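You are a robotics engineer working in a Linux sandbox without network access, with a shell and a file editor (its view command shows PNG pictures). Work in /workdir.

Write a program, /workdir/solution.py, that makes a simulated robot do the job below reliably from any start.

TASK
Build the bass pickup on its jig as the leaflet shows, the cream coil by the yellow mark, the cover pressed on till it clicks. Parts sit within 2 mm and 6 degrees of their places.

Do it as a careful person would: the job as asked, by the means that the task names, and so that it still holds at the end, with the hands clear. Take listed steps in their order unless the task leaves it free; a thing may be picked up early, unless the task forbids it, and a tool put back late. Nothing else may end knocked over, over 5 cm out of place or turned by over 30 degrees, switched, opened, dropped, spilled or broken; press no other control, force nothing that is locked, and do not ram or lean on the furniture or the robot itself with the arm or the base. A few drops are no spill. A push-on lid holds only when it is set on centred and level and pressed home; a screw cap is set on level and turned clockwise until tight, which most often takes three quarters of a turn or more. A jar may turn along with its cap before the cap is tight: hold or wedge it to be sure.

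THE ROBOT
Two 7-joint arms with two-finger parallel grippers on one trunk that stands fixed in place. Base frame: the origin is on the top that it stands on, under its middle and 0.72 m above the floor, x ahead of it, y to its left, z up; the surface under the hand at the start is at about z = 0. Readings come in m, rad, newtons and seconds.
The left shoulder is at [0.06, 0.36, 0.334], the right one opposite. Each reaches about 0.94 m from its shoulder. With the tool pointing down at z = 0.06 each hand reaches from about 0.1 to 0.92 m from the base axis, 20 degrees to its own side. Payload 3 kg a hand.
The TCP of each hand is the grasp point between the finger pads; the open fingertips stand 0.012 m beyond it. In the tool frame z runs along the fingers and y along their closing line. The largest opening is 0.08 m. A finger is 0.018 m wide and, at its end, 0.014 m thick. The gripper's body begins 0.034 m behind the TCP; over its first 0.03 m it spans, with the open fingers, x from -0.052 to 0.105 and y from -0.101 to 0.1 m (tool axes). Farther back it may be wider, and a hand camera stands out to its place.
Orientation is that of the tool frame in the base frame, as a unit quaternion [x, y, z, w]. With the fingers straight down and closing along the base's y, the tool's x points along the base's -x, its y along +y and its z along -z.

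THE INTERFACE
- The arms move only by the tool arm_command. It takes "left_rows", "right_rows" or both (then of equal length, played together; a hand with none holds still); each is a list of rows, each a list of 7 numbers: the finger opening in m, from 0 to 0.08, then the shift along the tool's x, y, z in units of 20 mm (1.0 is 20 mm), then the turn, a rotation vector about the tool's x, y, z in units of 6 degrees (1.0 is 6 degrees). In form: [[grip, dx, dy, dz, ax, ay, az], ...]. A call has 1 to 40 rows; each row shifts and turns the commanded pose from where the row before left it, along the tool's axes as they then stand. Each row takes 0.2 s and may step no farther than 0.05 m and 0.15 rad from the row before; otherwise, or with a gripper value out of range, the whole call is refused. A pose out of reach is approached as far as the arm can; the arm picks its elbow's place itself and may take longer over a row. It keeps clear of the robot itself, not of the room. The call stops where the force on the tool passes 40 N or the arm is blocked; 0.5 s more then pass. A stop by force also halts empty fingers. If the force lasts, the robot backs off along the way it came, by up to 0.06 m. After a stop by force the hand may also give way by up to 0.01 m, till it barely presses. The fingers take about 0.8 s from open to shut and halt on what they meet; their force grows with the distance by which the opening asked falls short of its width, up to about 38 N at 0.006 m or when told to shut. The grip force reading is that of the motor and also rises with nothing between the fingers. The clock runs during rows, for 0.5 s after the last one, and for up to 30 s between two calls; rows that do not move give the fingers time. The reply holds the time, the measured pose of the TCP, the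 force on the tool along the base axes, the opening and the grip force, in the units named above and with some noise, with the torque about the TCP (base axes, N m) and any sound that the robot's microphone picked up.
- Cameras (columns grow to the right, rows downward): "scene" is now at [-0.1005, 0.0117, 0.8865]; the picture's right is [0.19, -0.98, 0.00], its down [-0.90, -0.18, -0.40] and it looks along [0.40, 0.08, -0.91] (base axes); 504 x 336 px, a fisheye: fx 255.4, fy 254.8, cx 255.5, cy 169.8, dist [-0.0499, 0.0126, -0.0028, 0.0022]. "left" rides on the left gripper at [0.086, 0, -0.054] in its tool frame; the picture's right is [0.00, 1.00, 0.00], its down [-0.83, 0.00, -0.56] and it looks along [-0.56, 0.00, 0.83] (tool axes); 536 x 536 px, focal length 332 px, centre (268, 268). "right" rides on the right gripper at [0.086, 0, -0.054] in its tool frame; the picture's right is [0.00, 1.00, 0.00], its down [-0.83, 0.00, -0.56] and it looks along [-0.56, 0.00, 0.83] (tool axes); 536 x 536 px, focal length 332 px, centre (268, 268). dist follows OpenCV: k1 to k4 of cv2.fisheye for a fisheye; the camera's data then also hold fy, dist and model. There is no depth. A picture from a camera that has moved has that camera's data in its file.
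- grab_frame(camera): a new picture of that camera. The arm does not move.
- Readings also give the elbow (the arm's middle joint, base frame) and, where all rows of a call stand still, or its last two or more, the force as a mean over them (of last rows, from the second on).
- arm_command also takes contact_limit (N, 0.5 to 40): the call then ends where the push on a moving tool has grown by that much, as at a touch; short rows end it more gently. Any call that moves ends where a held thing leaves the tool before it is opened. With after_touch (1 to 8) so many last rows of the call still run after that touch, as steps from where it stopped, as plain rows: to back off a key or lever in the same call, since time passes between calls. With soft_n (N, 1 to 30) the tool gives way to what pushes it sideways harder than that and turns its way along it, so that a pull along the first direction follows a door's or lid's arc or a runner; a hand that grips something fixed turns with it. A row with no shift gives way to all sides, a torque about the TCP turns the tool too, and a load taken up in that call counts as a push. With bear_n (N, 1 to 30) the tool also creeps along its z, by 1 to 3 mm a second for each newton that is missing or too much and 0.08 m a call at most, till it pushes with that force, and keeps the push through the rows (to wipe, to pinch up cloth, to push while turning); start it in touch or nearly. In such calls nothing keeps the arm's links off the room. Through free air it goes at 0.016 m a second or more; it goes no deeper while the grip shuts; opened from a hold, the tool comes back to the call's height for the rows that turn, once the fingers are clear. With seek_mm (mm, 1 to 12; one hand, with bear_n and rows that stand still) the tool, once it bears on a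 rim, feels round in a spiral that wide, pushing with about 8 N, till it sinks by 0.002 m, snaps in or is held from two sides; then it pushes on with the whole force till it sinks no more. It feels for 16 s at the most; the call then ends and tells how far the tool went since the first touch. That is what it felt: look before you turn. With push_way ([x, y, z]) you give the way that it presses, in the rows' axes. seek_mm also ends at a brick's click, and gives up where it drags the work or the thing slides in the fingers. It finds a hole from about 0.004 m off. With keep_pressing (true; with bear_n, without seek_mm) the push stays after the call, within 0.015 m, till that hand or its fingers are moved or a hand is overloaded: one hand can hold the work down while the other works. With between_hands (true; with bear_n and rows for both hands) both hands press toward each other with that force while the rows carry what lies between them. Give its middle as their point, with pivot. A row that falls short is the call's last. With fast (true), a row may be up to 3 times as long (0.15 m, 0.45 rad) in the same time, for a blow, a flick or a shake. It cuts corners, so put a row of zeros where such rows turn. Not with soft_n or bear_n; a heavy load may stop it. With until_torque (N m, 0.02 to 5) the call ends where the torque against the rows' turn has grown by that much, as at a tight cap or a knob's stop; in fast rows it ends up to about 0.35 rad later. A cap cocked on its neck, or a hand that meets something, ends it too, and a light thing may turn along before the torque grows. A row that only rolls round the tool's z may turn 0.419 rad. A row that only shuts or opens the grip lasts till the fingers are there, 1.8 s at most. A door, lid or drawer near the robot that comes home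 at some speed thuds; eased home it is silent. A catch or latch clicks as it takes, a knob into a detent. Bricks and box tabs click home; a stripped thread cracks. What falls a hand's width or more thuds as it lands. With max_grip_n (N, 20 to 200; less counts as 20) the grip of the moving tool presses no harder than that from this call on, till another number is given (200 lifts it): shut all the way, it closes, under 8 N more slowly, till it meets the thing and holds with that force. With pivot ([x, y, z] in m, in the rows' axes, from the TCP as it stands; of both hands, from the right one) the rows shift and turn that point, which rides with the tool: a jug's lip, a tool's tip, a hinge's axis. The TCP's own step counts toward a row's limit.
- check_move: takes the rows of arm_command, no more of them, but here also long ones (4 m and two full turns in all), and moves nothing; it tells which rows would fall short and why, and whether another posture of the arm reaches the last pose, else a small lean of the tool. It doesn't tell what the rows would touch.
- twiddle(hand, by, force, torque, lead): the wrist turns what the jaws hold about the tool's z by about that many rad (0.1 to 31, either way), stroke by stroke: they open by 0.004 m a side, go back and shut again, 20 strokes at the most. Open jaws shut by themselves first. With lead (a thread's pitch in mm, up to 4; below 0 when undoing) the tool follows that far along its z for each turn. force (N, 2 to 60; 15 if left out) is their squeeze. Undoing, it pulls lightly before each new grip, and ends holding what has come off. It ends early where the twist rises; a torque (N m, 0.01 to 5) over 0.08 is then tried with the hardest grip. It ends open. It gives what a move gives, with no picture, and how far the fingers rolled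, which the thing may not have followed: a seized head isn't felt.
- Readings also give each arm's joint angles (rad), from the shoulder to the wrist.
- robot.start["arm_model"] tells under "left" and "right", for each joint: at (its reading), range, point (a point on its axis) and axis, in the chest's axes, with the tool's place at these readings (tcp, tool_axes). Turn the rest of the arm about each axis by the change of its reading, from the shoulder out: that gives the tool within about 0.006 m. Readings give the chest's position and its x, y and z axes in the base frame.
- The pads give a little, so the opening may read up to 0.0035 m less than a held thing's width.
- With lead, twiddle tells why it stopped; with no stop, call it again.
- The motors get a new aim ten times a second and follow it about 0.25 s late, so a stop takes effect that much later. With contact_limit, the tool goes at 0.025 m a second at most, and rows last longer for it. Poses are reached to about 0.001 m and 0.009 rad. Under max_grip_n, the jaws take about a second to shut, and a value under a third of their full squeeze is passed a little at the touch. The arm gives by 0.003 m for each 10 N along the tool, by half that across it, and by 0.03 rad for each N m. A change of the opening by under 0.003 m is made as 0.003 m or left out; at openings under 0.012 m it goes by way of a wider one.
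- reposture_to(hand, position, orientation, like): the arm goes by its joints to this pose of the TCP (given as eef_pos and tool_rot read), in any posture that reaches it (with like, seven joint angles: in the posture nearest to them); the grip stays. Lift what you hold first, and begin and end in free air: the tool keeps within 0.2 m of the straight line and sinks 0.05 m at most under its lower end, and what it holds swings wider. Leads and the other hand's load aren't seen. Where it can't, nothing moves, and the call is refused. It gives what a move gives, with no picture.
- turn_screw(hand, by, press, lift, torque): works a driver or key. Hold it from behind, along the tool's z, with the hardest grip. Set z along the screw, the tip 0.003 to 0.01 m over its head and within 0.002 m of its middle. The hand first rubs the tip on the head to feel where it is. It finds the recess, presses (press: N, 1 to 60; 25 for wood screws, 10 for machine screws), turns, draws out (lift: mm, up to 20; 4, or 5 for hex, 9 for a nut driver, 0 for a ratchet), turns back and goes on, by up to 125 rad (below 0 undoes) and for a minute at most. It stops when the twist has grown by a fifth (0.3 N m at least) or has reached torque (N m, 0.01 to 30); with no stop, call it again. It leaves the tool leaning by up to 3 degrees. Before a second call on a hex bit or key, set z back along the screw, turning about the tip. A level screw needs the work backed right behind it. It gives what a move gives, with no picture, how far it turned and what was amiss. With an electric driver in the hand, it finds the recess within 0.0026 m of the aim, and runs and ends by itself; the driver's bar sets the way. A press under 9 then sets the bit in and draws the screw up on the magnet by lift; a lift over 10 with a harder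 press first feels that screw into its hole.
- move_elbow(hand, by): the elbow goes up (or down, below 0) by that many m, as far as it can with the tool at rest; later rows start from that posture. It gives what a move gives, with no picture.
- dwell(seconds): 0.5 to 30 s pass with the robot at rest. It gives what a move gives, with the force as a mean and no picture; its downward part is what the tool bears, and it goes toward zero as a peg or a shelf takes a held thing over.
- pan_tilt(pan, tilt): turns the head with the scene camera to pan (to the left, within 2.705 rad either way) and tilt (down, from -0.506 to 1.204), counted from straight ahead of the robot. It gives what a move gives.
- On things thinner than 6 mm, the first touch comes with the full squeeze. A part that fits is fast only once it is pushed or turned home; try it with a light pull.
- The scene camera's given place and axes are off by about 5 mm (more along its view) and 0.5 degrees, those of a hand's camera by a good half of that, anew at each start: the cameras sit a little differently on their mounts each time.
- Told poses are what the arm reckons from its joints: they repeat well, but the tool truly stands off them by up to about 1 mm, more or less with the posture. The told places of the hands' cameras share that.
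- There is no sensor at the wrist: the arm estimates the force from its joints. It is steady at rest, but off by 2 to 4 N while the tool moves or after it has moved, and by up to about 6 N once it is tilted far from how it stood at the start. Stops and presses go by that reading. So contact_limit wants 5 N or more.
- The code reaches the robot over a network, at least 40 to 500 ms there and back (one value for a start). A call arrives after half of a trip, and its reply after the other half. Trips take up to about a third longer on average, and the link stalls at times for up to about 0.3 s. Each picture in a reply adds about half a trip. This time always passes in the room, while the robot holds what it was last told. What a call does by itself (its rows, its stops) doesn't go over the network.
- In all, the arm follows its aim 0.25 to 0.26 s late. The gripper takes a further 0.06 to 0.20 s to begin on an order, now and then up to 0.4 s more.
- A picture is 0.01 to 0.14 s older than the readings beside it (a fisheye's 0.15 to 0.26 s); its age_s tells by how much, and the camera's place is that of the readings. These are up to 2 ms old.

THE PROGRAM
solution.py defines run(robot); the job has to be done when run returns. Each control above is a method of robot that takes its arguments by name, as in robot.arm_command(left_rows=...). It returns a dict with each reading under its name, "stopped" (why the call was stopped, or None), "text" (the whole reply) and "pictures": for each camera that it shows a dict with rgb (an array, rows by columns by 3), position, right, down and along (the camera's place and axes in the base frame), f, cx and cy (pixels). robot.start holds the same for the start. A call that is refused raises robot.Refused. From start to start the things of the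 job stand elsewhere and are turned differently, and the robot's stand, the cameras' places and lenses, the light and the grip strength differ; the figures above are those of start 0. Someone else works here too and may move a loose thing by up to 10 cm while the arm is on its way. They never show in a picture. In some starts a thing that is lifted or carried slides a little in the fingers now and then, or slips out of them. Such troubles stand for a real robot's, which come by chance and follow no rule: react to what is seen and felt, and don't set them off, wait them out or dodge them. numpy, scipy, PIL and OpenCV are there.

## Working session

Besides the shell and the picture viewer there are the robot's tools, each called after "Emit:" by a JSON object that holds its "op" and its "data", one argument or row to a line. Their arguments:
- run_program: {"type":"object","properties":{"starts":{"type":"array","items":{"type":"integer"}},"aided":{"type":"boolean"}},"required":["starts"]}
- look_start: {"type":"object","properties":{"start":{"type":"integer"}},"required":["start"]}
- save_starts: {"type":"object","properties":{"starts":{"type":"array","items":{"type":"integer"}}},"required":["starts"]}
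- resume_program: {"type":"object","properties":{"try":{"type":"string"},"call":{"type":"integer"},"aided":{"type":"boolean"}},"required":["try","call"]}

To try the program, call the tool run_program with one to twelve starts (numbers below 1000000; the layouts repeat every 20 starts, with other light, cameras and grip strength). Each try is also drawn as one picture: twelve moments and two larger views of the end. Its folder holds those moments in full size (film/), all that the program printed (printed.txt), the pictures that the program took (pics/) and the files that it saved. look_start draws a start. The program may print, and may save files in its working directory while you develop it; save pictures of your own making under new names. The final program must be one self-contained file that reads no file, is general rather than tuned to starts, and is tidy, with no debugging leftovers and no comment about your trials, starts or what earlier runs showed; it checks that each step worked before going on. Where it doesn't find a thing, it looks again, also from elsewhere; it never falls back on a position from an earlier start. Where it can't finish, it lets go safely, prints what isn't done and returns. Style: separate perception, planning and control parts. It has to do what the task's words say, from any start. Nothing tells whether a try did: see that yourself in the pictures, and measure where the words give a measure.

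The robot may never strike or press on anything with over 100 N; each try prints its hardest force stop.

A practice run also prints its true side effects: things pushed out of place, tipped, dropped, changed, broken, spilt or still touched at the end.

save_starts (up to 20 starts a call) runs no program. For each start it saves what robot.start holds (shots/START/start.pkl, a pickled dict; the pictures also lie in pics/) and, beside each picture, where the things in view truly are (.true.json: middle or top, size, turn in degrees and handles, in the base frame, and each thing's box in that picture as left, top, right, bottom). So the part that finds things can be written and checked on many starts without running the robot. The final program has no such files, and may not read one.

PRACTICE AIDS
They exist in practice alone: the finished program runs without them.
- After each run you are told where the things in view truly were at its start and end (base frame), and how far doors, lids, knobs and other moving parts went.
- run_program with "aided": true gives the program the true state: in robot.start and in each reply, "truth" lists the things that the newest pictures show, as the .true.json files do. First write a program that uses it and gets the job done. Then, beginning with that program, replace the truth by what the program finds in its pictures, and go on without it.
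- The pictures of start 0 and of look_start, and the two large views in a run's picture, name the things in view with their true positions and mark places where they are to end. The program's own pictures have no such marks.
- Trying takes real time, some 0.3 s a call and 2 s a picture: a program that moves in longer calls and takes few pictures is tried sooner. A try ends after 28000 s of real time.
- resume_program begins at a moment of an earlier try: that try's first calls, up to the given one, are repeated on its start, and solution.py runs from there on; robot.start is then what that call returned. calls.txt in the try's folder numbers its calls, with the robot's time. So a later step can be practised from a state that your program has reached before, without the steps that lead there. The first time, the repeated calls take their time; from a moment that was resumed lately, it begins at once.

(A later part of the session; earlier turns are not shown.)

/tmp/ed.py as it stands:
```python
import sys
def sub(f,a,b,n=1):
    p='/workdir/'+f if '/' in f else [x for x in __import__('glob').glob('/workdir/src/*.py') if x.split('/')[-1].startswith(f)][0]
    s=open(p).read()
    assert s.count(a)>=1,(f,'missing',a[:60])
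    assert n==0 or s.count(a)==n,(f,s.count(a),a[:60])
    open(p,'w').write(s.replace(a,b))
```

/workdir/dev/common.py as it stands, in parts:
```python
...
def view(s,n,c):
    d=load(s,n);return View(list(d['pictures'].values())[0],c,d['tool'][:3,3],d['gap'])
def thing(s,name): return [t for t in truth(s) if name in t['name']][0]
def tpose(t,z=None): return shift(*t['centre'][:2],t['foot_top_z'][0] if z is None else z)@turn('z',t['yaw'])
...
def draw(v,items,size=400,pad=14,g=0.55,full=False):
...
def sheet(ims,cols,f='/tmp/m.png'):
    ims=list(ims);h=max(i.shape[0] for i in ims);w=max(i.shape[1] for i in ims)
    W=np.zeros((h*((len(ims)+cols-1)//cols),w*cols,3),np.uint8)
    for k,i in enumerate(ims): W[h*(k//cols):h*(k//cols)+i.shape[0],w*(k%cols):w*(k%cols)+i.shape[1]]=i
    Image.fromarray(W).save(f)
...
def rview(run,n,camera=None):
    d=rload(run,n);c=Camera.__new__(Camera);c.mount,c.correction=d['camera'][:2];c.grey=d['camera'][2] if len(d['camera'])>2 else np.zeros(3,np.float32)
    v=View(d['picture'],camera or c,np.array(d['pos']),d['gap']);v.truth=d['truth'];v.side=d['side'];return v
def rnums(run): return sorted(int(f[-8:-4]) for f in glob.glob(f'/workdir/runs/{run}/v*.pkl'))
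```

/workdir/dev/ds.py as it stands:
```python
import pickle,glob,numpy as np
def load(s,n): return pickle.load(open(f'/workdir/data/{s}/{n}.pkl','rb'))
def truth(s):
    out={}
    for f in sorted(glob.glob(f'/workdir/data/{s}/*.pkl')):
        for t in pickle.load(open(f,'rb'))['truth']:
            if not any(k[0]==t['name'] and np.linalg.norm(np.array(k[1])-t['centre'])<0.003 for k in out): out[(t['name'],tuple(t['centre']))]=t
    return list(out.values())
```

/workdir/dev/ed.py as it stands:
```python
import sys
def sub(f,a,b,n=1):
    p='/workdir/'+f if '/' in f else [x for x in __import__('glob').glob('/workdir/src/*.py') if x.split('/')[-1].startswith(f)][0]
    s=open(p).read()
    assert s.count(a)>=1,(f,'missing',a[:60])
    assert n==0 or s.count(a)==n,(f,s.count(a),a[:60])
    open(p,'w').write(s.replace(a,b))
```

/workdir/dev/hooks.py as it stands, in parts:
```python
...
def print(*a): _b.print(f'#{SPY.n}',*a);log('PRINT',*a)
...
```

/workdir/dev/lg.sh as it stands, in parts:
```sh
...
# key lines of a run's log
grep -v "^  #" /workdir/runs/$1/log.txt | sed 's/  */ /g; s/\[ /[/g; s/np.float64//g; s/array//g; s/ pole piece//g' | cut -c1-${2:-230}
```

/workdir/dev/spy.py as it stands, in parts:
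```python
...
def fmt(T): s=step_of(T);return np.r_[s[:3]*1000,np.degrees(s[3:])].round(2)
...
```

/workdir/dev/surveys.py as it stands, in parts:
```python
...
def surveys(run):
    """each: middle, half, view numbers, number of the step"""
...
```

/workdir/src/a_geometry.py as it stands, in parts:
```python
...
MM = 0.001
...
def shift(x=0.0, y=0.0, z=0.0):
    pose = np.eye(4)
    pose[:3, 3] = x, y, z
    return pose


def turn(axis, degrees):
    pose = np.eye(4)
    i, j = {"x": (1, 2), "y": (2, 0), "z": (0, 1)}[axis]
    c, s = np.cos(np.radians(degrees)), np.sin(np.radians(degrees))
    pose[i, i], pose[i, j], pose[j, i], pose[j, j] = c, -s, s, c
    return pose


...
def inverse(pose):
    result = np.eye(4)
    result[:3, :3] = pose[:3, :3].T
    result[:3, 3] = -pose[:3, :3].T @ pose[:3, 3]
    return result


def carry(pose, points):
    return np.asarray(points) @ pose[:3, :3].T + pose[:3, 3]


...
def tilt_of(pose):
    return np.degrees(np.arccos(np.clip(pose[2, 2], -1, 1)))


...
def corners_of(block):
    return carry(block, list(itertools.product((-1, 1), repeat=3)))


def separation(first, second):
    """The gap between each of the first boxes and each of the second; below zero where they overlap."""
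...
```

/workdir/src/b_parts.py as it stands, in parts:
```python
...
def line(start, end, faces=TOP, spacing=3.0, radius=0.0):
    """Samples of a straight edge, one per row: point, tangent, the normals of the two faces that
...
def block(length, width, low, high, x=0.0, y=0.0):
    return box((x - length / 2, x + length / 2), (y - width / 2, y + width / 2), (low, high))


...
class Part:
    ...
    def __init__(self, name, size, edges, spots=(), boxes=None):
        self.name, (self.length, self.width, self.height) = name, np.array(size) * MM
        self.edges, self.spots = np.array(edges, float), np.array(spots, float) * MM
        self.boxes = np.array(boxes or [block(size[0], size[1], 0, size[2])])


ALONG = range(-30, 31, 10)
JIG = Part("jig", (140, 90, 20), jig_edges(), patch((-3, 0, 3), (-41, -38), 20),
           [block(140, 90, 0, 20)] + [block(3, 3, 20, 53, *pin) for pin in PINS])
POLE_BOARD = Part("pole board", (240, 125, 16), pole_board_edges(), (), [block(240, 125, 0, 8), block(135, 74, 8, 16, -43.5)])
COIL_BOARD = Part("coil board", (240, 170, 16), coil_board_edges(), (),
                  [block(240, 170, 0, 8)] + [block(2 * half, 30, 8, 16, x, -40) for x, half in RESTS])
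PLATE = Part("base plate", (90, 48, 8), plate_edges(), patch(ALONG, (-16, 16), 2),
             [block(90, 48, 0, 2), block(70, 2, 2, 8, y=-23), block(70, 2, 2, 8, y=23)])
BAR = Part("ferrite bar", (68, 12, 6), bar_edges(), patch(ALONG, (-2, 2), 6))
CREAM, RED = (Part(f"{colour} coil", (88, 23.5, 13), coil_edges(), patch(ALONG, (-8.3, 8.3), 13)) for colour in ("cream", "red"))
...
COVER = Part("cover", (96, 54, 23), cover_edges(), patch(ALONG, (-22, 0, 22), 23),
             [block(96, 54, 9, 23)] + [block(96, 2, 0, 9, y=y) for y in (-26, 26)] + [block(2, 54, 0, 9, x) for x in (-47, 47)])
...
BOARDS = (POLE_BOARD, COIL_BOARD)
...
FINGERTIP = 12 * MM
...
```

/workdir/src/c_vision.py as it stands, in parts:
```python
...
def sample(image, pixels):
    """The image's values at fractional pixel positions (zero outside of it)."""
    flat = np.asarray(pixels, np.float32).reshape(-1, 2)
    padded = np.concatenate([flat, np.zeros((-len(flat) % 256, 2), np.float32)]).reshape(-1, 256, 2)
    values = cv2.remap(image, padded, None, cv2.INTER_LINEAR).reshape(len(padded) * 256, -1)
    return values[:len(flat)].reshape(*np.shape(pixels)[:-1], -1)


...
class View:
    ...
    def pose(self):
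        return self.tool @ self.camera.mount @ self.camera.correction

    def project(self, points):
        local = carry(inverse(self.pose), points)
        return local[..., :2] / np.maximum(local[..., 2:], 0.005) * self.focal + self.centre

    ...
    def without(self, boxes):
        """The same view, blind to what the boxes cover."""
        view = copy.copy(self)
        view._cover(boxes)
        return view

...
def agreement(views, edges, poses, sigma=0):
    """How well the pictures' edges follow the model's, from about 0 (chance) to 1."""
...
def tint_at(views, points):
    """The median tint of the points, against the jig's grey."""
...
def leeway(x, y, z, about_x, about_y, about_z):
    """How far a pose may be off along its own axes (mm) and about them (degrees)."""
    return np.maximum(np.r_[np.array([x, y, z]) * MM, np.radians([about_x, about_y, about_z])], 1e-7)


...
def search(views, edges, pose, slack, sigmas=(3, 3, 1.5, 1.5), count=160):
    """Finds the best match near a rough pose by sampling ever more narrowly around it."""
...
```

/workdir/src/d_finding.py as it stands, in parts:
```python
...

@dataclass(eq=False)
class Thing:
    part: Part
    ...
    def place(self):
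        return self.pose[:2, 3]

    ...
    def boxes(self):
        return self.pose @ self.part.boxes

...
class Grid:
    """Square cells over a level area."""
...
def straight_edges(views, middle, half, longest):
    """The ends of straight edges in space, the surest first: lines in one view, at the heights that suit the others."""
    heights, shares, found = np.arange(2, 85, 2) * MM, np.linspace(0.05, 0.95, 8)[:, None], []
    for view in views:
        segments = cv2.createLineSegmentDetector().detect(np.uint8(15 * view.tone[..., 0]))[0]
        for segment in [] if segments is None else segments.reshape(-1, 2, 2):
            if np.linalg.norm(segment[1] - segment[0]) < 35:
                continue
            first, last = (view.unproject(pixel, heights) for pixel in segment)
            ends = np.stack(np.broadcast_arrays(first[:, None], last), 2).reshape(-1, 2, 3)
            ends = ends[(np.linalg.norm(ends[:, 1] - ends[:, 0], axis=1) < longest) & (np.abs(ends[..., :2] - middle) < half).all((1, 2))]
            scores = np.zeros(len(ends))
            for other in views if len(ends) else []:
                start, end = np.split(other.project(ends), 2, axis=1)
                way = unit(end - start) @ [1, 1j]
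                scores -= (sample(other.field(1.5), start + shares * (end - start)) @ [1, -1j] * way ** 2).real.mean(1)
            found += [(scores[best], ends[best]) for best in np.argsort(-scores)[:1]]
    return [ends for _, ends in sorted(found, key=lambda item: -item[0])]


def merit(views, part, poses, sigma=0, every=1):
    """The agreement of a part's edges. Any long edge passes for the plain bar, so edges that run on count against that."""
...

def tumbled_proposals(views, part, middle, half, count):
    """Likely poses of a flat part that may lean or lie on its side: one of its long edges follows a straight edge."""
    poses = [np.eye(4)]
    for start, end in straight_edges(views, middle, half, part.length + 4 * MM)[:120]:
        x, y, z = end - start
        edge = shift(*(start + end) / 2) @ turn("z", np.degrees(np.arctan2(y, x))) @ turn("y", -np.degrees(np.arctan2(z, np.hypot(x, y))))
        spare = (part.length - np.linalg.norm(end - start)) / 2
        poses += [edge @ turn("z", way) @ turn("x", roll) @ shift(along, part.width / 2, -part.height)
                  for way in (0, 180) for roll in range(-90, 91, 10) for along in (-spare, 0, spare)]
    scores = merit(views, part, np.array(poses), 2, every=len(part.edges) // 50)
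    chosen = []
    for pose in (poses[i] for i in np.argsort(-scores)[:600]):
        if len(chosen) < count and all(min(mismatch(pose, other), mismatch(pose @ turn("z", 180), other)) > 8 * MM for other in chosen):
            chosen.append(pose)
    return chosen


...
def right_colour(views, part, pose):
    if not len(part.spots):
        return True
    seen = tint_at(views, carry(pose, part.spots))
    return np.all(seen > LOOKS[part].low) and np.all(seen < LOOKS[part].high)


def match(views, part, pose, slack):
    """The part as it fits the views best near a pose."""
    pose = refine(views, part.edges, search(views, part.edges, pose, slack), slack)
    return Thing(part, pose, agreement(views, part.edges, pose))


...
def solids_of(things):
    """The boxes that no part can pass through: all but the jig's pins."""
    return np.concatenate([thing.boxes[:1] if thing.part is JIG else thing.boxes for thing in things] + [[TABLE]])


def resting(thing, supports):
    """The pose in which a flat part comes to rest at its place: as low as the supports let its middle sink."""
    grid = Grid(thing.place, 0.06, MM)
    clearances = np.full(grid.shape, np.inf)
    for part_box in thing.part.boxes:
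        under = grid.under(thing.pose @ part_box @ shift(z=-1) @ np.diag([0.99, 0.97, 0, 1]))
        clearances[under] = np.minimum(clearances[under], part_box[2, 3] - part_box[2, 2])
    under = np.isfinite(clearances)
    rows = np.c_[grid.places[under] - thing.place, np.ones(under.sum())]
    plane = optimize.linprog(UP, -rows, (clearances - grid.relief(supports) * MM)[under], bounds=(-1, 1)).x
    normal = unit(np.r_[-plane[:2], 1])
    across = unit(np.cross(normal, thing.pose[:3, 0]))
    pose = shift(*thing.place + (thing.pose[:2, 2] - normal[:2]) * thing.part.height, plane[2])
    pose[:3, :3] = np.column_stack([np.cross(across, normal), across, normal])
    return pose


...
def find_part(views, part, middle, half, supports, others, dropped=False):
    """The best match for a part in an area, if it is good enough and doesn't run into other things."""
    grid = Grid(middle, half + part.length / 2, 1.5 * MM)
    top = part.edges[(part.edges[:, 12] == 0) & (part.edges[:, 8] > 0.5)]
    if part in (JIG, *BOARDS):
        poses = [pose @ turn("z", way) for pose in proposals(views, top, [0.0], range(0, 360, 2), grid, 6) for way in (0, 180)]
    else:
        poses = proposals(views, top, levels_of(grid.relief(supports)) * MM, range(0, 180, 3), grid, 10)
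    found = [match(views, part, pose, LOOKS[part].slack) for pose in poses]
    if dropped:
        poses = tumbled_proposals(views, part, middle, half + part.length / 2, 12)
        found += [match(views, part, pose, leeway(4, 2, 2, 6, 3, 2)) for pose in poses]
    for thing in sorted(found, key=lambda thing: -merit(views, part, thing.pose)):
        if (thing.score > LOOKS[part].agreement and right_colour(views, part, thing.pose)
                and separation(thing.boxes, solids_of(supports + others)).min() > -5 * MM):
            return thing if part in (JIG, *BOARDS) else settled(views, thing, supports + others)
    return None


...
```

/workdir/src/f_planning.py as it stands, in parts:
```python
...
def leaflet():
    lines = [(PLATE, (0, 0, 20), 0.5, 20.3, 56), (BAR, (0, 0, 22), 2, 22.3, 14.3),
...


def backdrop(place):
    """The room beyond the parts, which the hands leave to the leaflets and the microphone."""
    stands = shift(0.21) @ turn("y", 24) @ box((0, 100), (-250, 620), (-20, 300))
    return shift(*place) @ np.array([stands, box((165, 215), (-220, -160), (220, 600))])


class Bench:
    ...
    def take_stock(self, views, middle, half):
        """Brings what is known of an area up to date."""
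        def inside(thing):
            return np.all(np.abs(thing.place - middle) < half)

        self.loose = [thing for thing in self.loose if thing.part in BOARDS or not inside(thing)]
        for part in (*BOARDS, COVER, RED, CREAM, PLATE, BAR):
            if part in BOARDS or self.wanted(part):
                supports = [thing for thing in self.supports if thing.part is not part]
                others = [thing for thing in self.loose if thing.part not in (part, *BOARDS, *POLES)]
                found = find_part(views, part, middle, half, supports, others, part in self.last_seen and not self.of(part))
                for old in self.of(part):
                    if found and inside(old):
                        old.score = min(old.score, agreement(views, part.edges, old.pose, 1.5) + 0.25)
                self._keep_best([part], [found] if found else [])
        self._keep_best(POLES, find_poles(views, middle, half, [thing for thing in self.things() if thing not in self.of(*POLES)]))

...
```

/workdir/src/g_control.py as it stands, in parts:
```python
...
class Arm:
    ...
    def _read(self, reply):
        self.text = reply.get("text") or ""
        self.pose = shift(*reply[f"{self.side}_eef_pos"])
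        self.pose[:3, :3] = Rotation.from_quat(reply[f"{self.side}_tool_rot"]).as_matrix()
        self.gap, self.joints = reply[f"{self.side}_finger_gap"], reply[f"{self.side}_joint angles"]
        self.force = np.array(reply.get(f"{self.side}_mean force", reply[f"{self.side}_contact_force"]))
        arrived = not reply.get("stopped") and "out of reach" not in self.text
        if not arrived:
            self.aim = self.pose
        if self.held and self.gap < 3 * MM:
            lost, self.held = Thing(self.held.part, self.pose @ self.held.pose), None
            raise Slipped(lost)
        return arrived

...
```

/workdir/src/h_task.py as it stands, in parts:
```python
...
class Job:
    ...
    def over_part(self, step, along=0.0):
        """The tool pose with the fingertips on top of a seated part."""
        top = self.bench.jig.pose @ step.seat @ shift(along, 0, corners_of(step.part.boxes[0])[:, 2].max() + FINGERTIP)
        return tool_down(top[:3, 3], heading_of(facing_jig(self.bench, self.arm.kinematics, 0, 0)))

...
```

View /tmp/m.png

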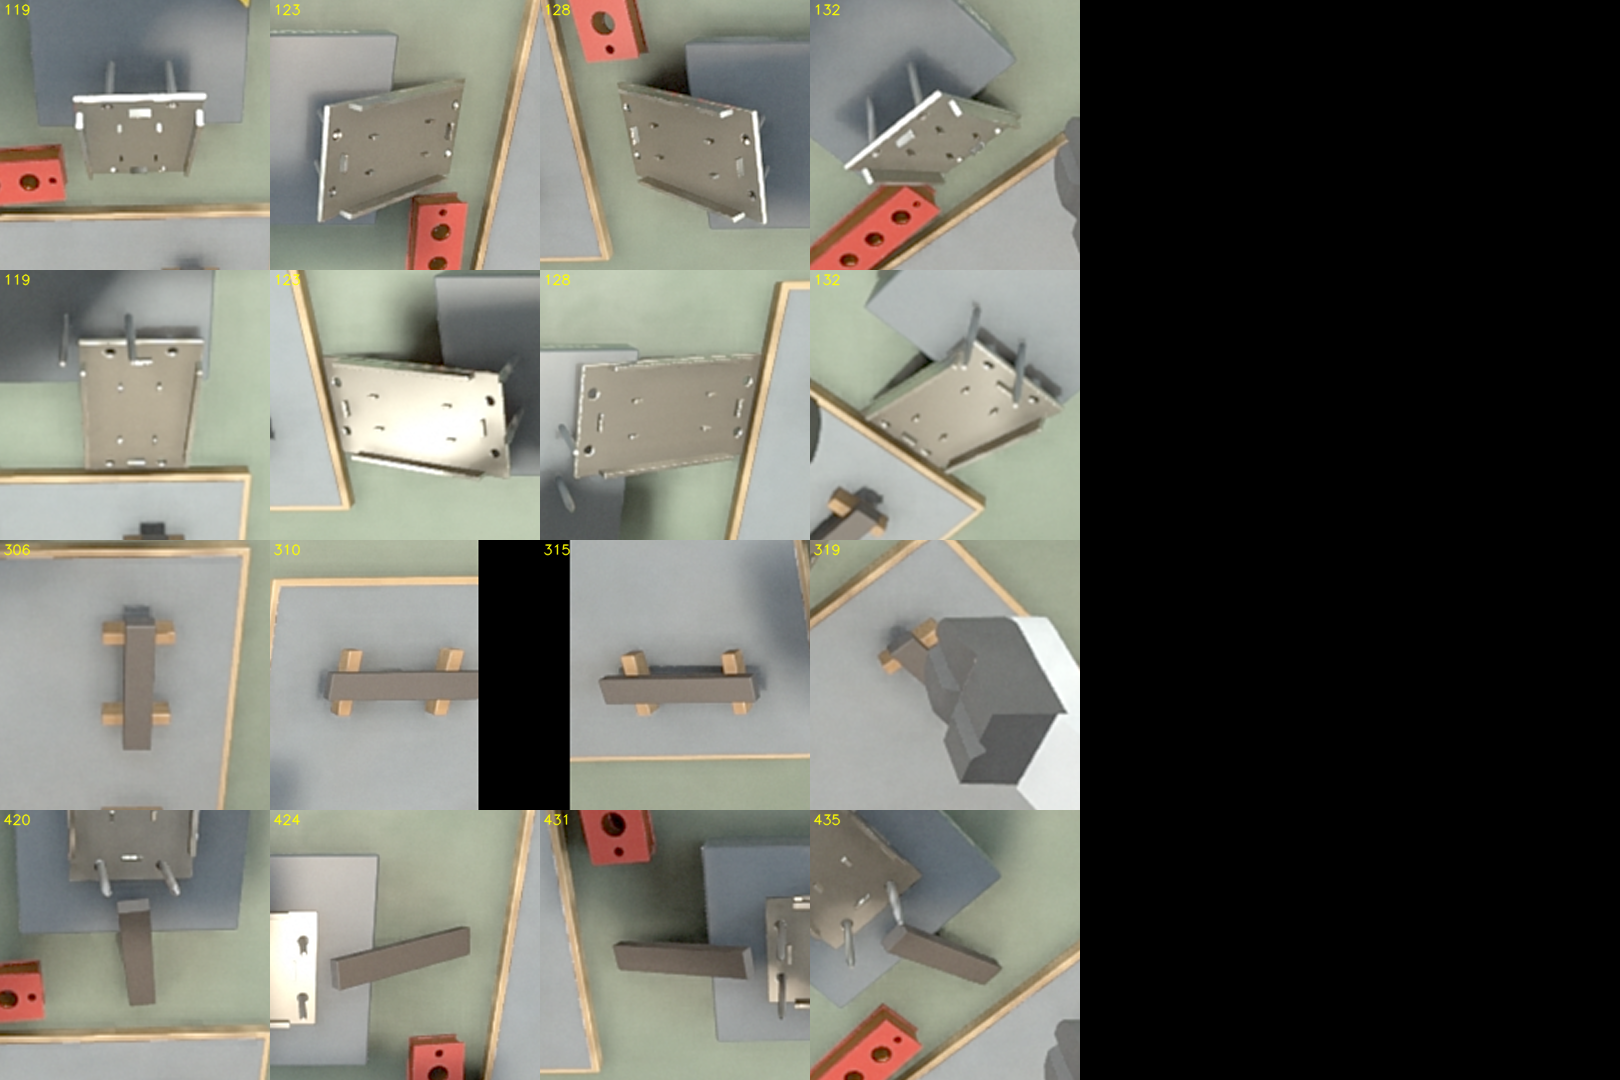

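```bash
cd /workdir/dev && python - <<'EOF'
from ed import sub
sub('g','if self.held and self.gap < 3 * MM:','if self.held and (self.gap < 3 * MM or "left the tool" in self.text):')
sub('d','''            if np.linalg.norm(segment[1] - segment[0]) < 35:
''','''            if np.linalg.norm(segment[1] - segment[0]) < 28 or sample(view.free, np.linspace(*segment, 9)).mean() < 0.5:
''')
s=open('/workdir/src/d_finding.py').read()
a=s.index('def tumbled_proposals');b=s.index('    scores = merit(views')
s=s[:a]+'''def tumbled_proposals(views, part, middle, half, count):
    """Likely poses of a flat part that may lean or lie on its side: one of its edges follows a straight edge."""
    sides = [(way, part.length, part.width, z) for way in (0, 180) for z in (0, part.height)]
    sides += [(way, part.width, part.length, corners_of(part.boxes[0])[:, 2].max()) for way in (0, 180)]
    poses = [np.eye(4)]
    for start, end in straight_edges(views, middle, half, part.length + 4 * MM)[:30]:
        (x, y, z), span = end - start, np.linalg.norm(end - start)
        edge = shift(*(start + end) / 2) @ turn("z", np.degrees(np.arctan2(y, x))) @ turn("y", -np.degrees(np.arcsin(z / span)))
        poses += [edge @ turn("z", way) @ turn("x", roll) @ shift(share * (along - span), across / 2, -height) @ turn("z", 90 * (along < across))
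                  for way, along, across, height in sides if span < along + 4 * MM
                  for roll in range(-90, 91, 9) for share in (-0.5, -0.25, 0, 0.25, 0.5)]
'''+s[b:]
open('/workdir/src/d_finding.py','w').write(s)
sub('d','''    grid = Grid(middle, half + part.length / 2, 1.5 * MM)
''','''    if dropped:
        views = [view.without(walls_of(supports + others)) for view in views]
    grid = Grid(middle, half + part.length / 2, 1.5 * MM)
''')
sub('d','''def resting(thing''','''def walls_of(things):
    """Thin boxes along the things' sides, which hold their long edges."""
    sides = [solid @ turn("z", way) for solid in solids_of(things)[:-1] for way in range(0, 360, 90)]
    shares = [min(1.2 * MM / np.linalg.norm(side[:3, 0]), 1) for side in sides]
    return [side @ shift(1 - share) @ np.diag([share, 1, 1, 1]) for side, share in zip(sides, shares)]


def resting(thing''')
EOF
cat > t29.py <<'EOF'
from surveys import *
import common
NAMES={'pickup base plate':PLATE,'ferrite bar':BAR,'cream coil':CREAM,'red coil':RED,'pickup cover':COVER,'coil board':COIL_BOARD,'pole board':POLE_BOARD,'pickup jig':JIG}
def world(run,nums,stepno):
    T={}
    for n in rnums(run):
        if n>nums[-1]: break
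        for t in pickle.load(open(f'/workdir/runs/{run}/v{n:04d}.pkl','rb'))['truth']: T[t['name']]=t
    steps=leaflet();part=steps[stepno].part;done=steps[:stepno]
    th={NAMES[k]:Thing(NAMES[k],tpose(t)) for k,t in T.items() if k in NAMES}
    sup=[th[JIG]]+[Thing(s.part,th[JIG].pose@s.seat) for s in done]+[th[b] for b in BOARDS if b in th]
    oth=[th[p] for p in (PLATE,BAR,CREAM,RED,COVER) if p in th and p is not part and p not in [s.part for s in done]]
    return part,sup,oth,[t for k,t in T.items() if NAMES.get(k) is part]
if __name__=='__main__':
  for a in sys.argv[1:]:
    run,idx=a.split(':');S=surveys(run)
    for i in eval(idx):
        middle,half,nums,stepno=S[i];views=[rview(run,n) for n in nums]
        part,sup,oth,tr=world(run,nums,stepno)
        M=[];_m=match
        common.match=lambda *a:(M.append(_m(*a)),M[-1])[1]
        t0=time.time();f=find_part(views,part,middle,half,sup,oth,True);common.match=_m
        err=lambda t:np.linalg.norm(carry(t.pose,[0,0,part.height/2])-tr[0]['centre'])*1000
        ok=[t.score for t in M if err(t)<4];bad=[t.score for t in M if err(t)>25 and right_colour(views,part,t.pose) and separation(t.boxes,solids_of(sup+oth)).min()>-.005]
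        print(run,i,part.name,len(views),'in' if (np.abs(tr[0]['centre'][:2]-middle)<half).all() else 'out','true',round(max(ok+[0]),2),'false',round(max(bad+[0]),2),f and (round(err(f),1),round(tilt_of(f.pose)),tr[0]['tilt']),round(time.time()-t0,1),flush=True)
EOF
python t29.py '015_start4:range(2,15)' '015_start5:range(2,7)' '015_start6:range(2,8)' | sed 's/np.float64//g'
```

```text
015_start4 2 base plate 4 in true 0 false 0.44 None 3.5
015_start4 3 base plate 4 in true 0 false 0.43 None 3.4
015_start4 4 base plate 6 in true 0 false 0.21 None 5.3
015_start4 5 base plate 4 out true 0 false 0.31 None 2.6
015_start4 6 base plate 4 out true 0 false 0.34 None 2.5
015_start4 7 base plate 6 out true 0 false 0.42 None 4.6
015_start4 8 base plate 6 in true 0.63 false 0.19 ((1.1), 35, 36) 5.7
015_start4 9 base plate 4 in true 0.47 false 0.46 ((0.3), 35, 35) 3.5
015_start4 10 ferrite bar 4 in true 0.66 false 0.41 ((1.2), 24, 155) 3.0
015_start4 11 ferrite bar 4 out true 0 false 0.49 ((294.8), 41, 155) 2.3
015_start4 12 ferrite bar 4 in true 0.72 false 0.16 ((1.1), 24, 155) 3.0
015_start4 13 ferrite bar 4 in true 0.55 false 0.41 ((1.0), 2, 0) 2.8
015_start4 14 ferrite bar 4 in true 0.54 false 0.43 ((1.3), 12, 0) 3.0
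015_start5 2 base plate 4 in true 0.56 false 0 ((1.8), 17, 19) 3.5
015_start5 3 base plate 4 in true 0.58 false 0 ((1.3), 17, 19) 3.7
015_start5 4 base plate 6 in true 0 false 0.29 None 6.0
015_start5 5 base plate 6 in true 0 false 0.14 ((11.3), 20, 19) 5.7
015_start5 6 base plate 6 in true 0 false 0.16 None 5.4
015_start6 2 base plate 4 out true 0 false 0.34 None 3.5
015_start6 3 base plate 4 out true 0 false 0.38 None 3.4
015_start6 4 base plate 6 out true 0 false 0.17 None 5.5
015_start6 5 base plate 4 out true 0 false 0.3 None 2.2
015_start6 6 base plate 4 out true 0 false 0.31 None 2.3
015_start6 7 base plate 6 out true 0 false 0.38 None 4.6
```

```bash
cd /workdir/dev && cat > t30.py <<'EOF'
from t29 import *
ims=[]
for run,i,j in (('015_start4',2,8),('015_start5',4,2)):
    S=surveys(run)
    middle,half,nums,stepno=S[j];part,sup,oth,tr=world(run,nums,stepno)
    true=find_part([rview(run,n) for n in nums],part,middle,half,sup,oth,True)
    middle,half,nums,stepno=S[i];views=[rview(run,n).without(walls_of(sup+oth)) for n in nums]
    t=match(views,part,true.pose,leeway(1,1,1,1,1,1));print('true',t.score,[agreement([v],part.edges,t.pose).round(2) for v in views],agreement(views,part.edges,t.pose,2),tint_at(views,carry(t.pose,part.spots)))
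    L=straight_edges(views,middle,half+.045,.094);print(len(L))
    for k,e in enumerate(L):
        q=carry(inverse(t.pose),e)*1000
        if np.abs(q).max()<50: print(k,q.round().ravel(),end=';')
    print()
    for p in tumbled_proposals(views,part,middle,half+.045,12): print(fmt(inverse(t.pose)@p).round(),agreement(views,part.edges,p,2).round(2),end=';')
    print()
    for v in views[:4]:
        im=gam(v.rgb*(0.5+0.5*v.free[...,None]),0.6)
        for e in L[:30]: cv2.line(im,*[tuple(q) for q in v.project(e).round().astype(int)],(255,0,255),1)
        ims.append(cv2.resize(im,(400,400),interpolation=cv2.INTER_AREA))
sheet(ims,4)
EOF
python t30.py | sed 's/np.float64//g; s/  */ /g'
```

```text
true 0.3095928881379655 [(0.36), (0.33), (0.37), (0.11)] 0.40216507924333195 [0.13 0.55 0.72]
29
1 [-43. -23. 3. -46. 21. 5.];2 [-46. 24. 2. -49. -21. 6.];3 [-43. -24. 3. -44. 23. 4.];5 [24. 24. -1. -4. 24. -1.];6 [40. 25. -2. 0. 27. -5.];7 [-30. -7. -24. -28. 20. -24.];8 [-11. -23. 8. 18. -23. 8.];9 [ 33. 24. 0. -21. 23. -0.];10 [ -7. -24. 1. 28. -24. 0.];11 [-24. 27. 3. 38. 25. 4.];12 [-32. 23. -17. -4. 25. -3.];13 [-11. -21. 3. 34. -21. 2.];14 [-12. 35. 36. -11. 9. 35.];15 [ 34. -22. 7. -31. -21. 9.];
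[ -24. -177. 38. -36. 98. 118.] 0.5;[ -15. -181. 42. -39. 89. 127.] 0.51;[ -19. -184. 36. -41. 80. 135.] 0.49;[ -17. -174. 45. -33. 106. 109.] 0.49;[ -28. -174. 37. -33. 106. 109.] 0.48;[ -11. -186. 37. -44. 70. 142.] 0.49;[-111. -181. -80. 50. 41. -160.] 0.47;[ -26. -181. 34. -39. 89. 127.] 0.47;[ -12. -188. 32. -46. 59. 149.] 0.45;[ -20. -186. 31. -44. 70. 142.] 0.44;[ -22. -180. 35. -44. 70. 142.] 0.42;[ 12. -32. -41. 57. 58. -77.] 0.43;
true 0.5512423580464897 [(0.18), (0.1), (0.53), (0.42), (0.56), (0.0)] 0.697819464908333 [1.33 0.19 0.4 ]
117
34 [-35. -1. -13. -41. 24. -8.];47 [-46. -24. -3. -40. -6. -9.];49 [-31. 19. -18. -36. -8. -12.];59 [-20. -22. -3. -47. -27. -5.];70 [ 42. -24. -2. -4. -24. -15.];74 [-50. 4. 9. -42. 22. 2.];84 [ 14. 26. -0. -36. 21. 4.];85 [-36. 20. 10. 13. 27. 4.];89 [ 21. 10. 16. -40. -9. 37.];90 [-37. 21. 10. 32. 22. 7.];104 [-20. -23. 3. 40. -19. -2.];110 [ 21. 17. 17. -42. -4. 39.];
[ -64. -240. -64. 19. 101. -135.] 0.43;[-251. -271. -49. -26. -57. -89.] 0.44;[-255. -269. -46. -48. 36. 71.] 0.41;[-243. -275. -59. -77. 15. 82.] 0.42;[-102. -248. -56. -35. 90. -142.] 0.41;[-269. -256. -67. -23. 81. 151.] 0.42;[-256. -265. -43. -40. 42. 66.] 0.42;[-270. -250. -63. -11. 79. 149.] 0.39;[ -90. -244. -59. -35. 90. -142.] 0.4;[-250. -264. -59. -55. 32. 73.] 0.4;[ -63. -233. -66. 19. 101. -135.] 0.39;[-246. -280. -50. -78. 15. 83.] 0.38;
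```

View /tmp/m.png

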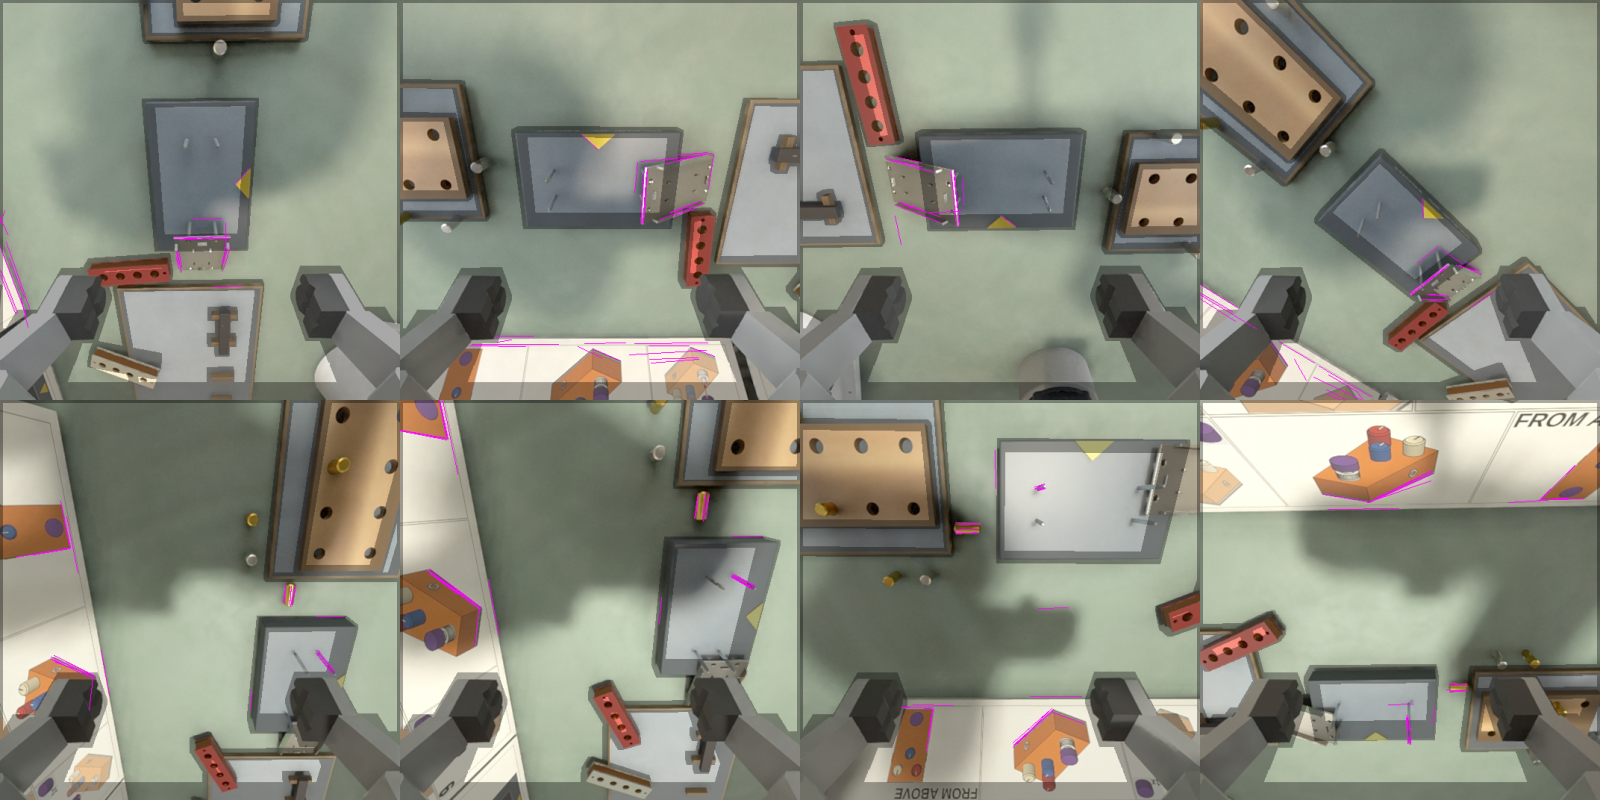

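```bash
cd /workdir/dev && python - <<'EOF'
from ed import sub
s=open('/workdir/src/d_finding.py').read()
a=s.index('def tumbled_proposals');b=s.index('@dataclass\nclass Looks')
s=s[:a]+'''def along_edge(views, part, start, end):
    """The likeliest pose of a flat part, leaning or on its side, that has an edge on a line."""
    (x, y, z), span = end - start, np.linalg.norm(end - start)
    edge = shift(*(start + end) / 2) @ turn("z", np.degrees(np.arctan2(y, x))) @ turn("y", -np.degrees(np.arcsin(z / span)))
    sides = [(part.length, shift(0, part.width / 2, -height)) for height in (0, part.height)]
    sides += [(part.width, shift(0, part.length / 2, -part.top) @ turn("z", 90))]
    rolled = np.array([edge @ turn("z", way) @ turn("x", roll) for way in (0, 180) for roll in range(-90, 91, 6)])
    slid = np.array([shift(share * (length - span)) @ side for length, side in sides for share in np.linspace(-0.5, 0.5, 7)])
    poses = (rolled[:, None] @ slid).reshape(-1, 4, 4)
    return poses[merit(views, part, poses, 3, every=len(part.edges) // 50).argmax()]


'''+s[b:]
open('/workdir/src/d_finding.py','w').write(s)
sub('d','''        poses = tumbled_proposals(views, part, middle, half + part.length / 2, 12)
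        found += [match(views, part, pose, leeway(4, 2, 2, 6, 3, 2)) for pose in poses]
''','''        for ends in straight_edges(views, middle, half, part.length + 4 * MM)[:24]:
            rough = search(views, part.edges, along_edge(views, part, *ends), leeway(4, 3, 3, 6, 4, 4), sigmas=(4, 3, 3))
            found.append(match(views, part, rough, leeway(3, 1.5, 1.5, 4, 2, 2)))
''')
sub('b','''        self.boxes = np.array(boxes or [block(size[0], size[1], 0, size[2])])
''','''        self.boxes = np.array(boxes or [block(size[0], size[1], 0, size[2])])
        self.top = corners_of(self.boxes[0])[:, 2].max()
''')
sub('h','corners_of(step.part.boxes[0])[:, 2].max() + FINGERTIP','step.part.top + FINGERTIP')
sub('f','''        self.loose = [thing for thing in self.loose if thing.part in BOARDS or not inside(thing)]
''','''        beyond = np.array([max(middle[0] + half[0] - self.jig.place[0] - DEPTH, 0), 0])
        middle, half = middle - beyond / 2, half - beyond / 2
        self.loose = [thing for thing in self.loose if thing.part in BOARDS or not inside(thing)]
''')
sub('f','''def backdrop(place):
    """The room beyond the parts, which the hands leave to the leaflets and the microphone."""
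    stands = shift(0.21) @''','''DEPTH = 0.21


def backdrop(place):
    """The room beyond the parts, which the hands leave to the leaflets and the microphone."""
    stands = shift(DEPTH) @''')
sub('dev/t29.py','''        M=[];_m=match
''','''        M=[];_m=match
        beyond=np.array([max(middle[0]+half[0]-sup[0].place[0]-DEPTH,0),0]);middle,half=middle-beyond/2,half-beyond/2
''')
EOF
python t29.py '015_start4:range(2,15)' '015_start5:range(2,7)' '015_start6:range(2,8)' | sed 's/np.float64//g'
```

```text
015_start4 2 base plate 4 in true 0.31 false 0.22 None 4.3
015_start4 3 base plate 4 in true 0.32 false 0.32 None 4.4
015_start4 4 base plate 6 in true 0.41 false 0.29 None 8.0
015_start4 5 base plate 4 out true 0 false 0.3 None 2.0
015_start4 6 base plate 4 out true 0 false 0.24 None 1.9
015_start4 7 base plate 6 out true 0 false 0.28 None 6.6
015_start4 8 base plate 6 in true 0.63 false 0.22 ((1.1), 35, 36) 7.8
015_start4 9 base plate 4 in true 0.49 false 0.25 ((0.8), 34, 35) 4.5
015_start4 10 ferrite bar 4 in true 0.66 false 0.38 ((1.2), 24, 155) 3.4
015_start4 11 ferrite bar 4 out true 0 false 0 None 1.5
015_start4 12 ferrite bar 4 in true 0.72 false 0.45 ((1.1), 24, 155) 5.4
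015_start4 13 ferrite bar 4 in true 0.55 false 0.28 ((0.9), 4, 0) 3.3
015_start4 14 ferrite bar 4 in true 0.54 false 0.48 ((0.6), 4, 0) 3.1
015_start5 2 base plate 4 in true 0.56 false 0 ((1.8), 17, 19) 5.0
015_start5 3 base plate 4 in true 0.59 false 0.14 ((1.0), 18, 19) 5.1
015_start5 4 base plate 6 in true 0 false 0.18 None 7.2
015_start5 5 base plate 6 in true 0 false 0.3 None 7.4
015_start5 6 base plate 6 in true 0 false 0.19 None 6.9
015_start6 2 base plate 4 out true 0 false 0.37 None 4.4
015_start6 3 base plate 4 out true 0 false 0.31 None 4.5
015_start6 4 base plate 6 out true 0 false 0.22 None 7.0
015_start6 5 base plate 4 out true 0 false 0.25 None 1.9
015_start6 6 base plate 4 out true 0 false 0.22 None 1.8
015_start6 7 base plate 6 out true 0 false 0.29 None 3.6
```

```bash
cd /workdir/dev && cat > t30.py <<'EOF'
from t29 import *
run='015_start4';S=surveys(run)
middle,half,nums,stepno=S[8];part,sup,oth,tr=world(run,nums,stepno)
V=[rview(run,n) for n in nums]
true=find_part(V,part,middle,half,sup,oth,True)
views=[rview(run,n) for n in S[2][2]]
print([agreement([v],part.edges,true.pose).round(2) for v in views+V])
sheet([draw(v,[(part.edges,true.pose)],400,g=0.7) for v in views+V[:4]],4)
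EOF
python t30.py | sed 's/np.float64//g; s/  */ /g'
```

```text
[(0.25), (0.33), (0.29), (0.22), (0.71), (0.56), (0.0), (0.36), (0.57), (0.0)]
```

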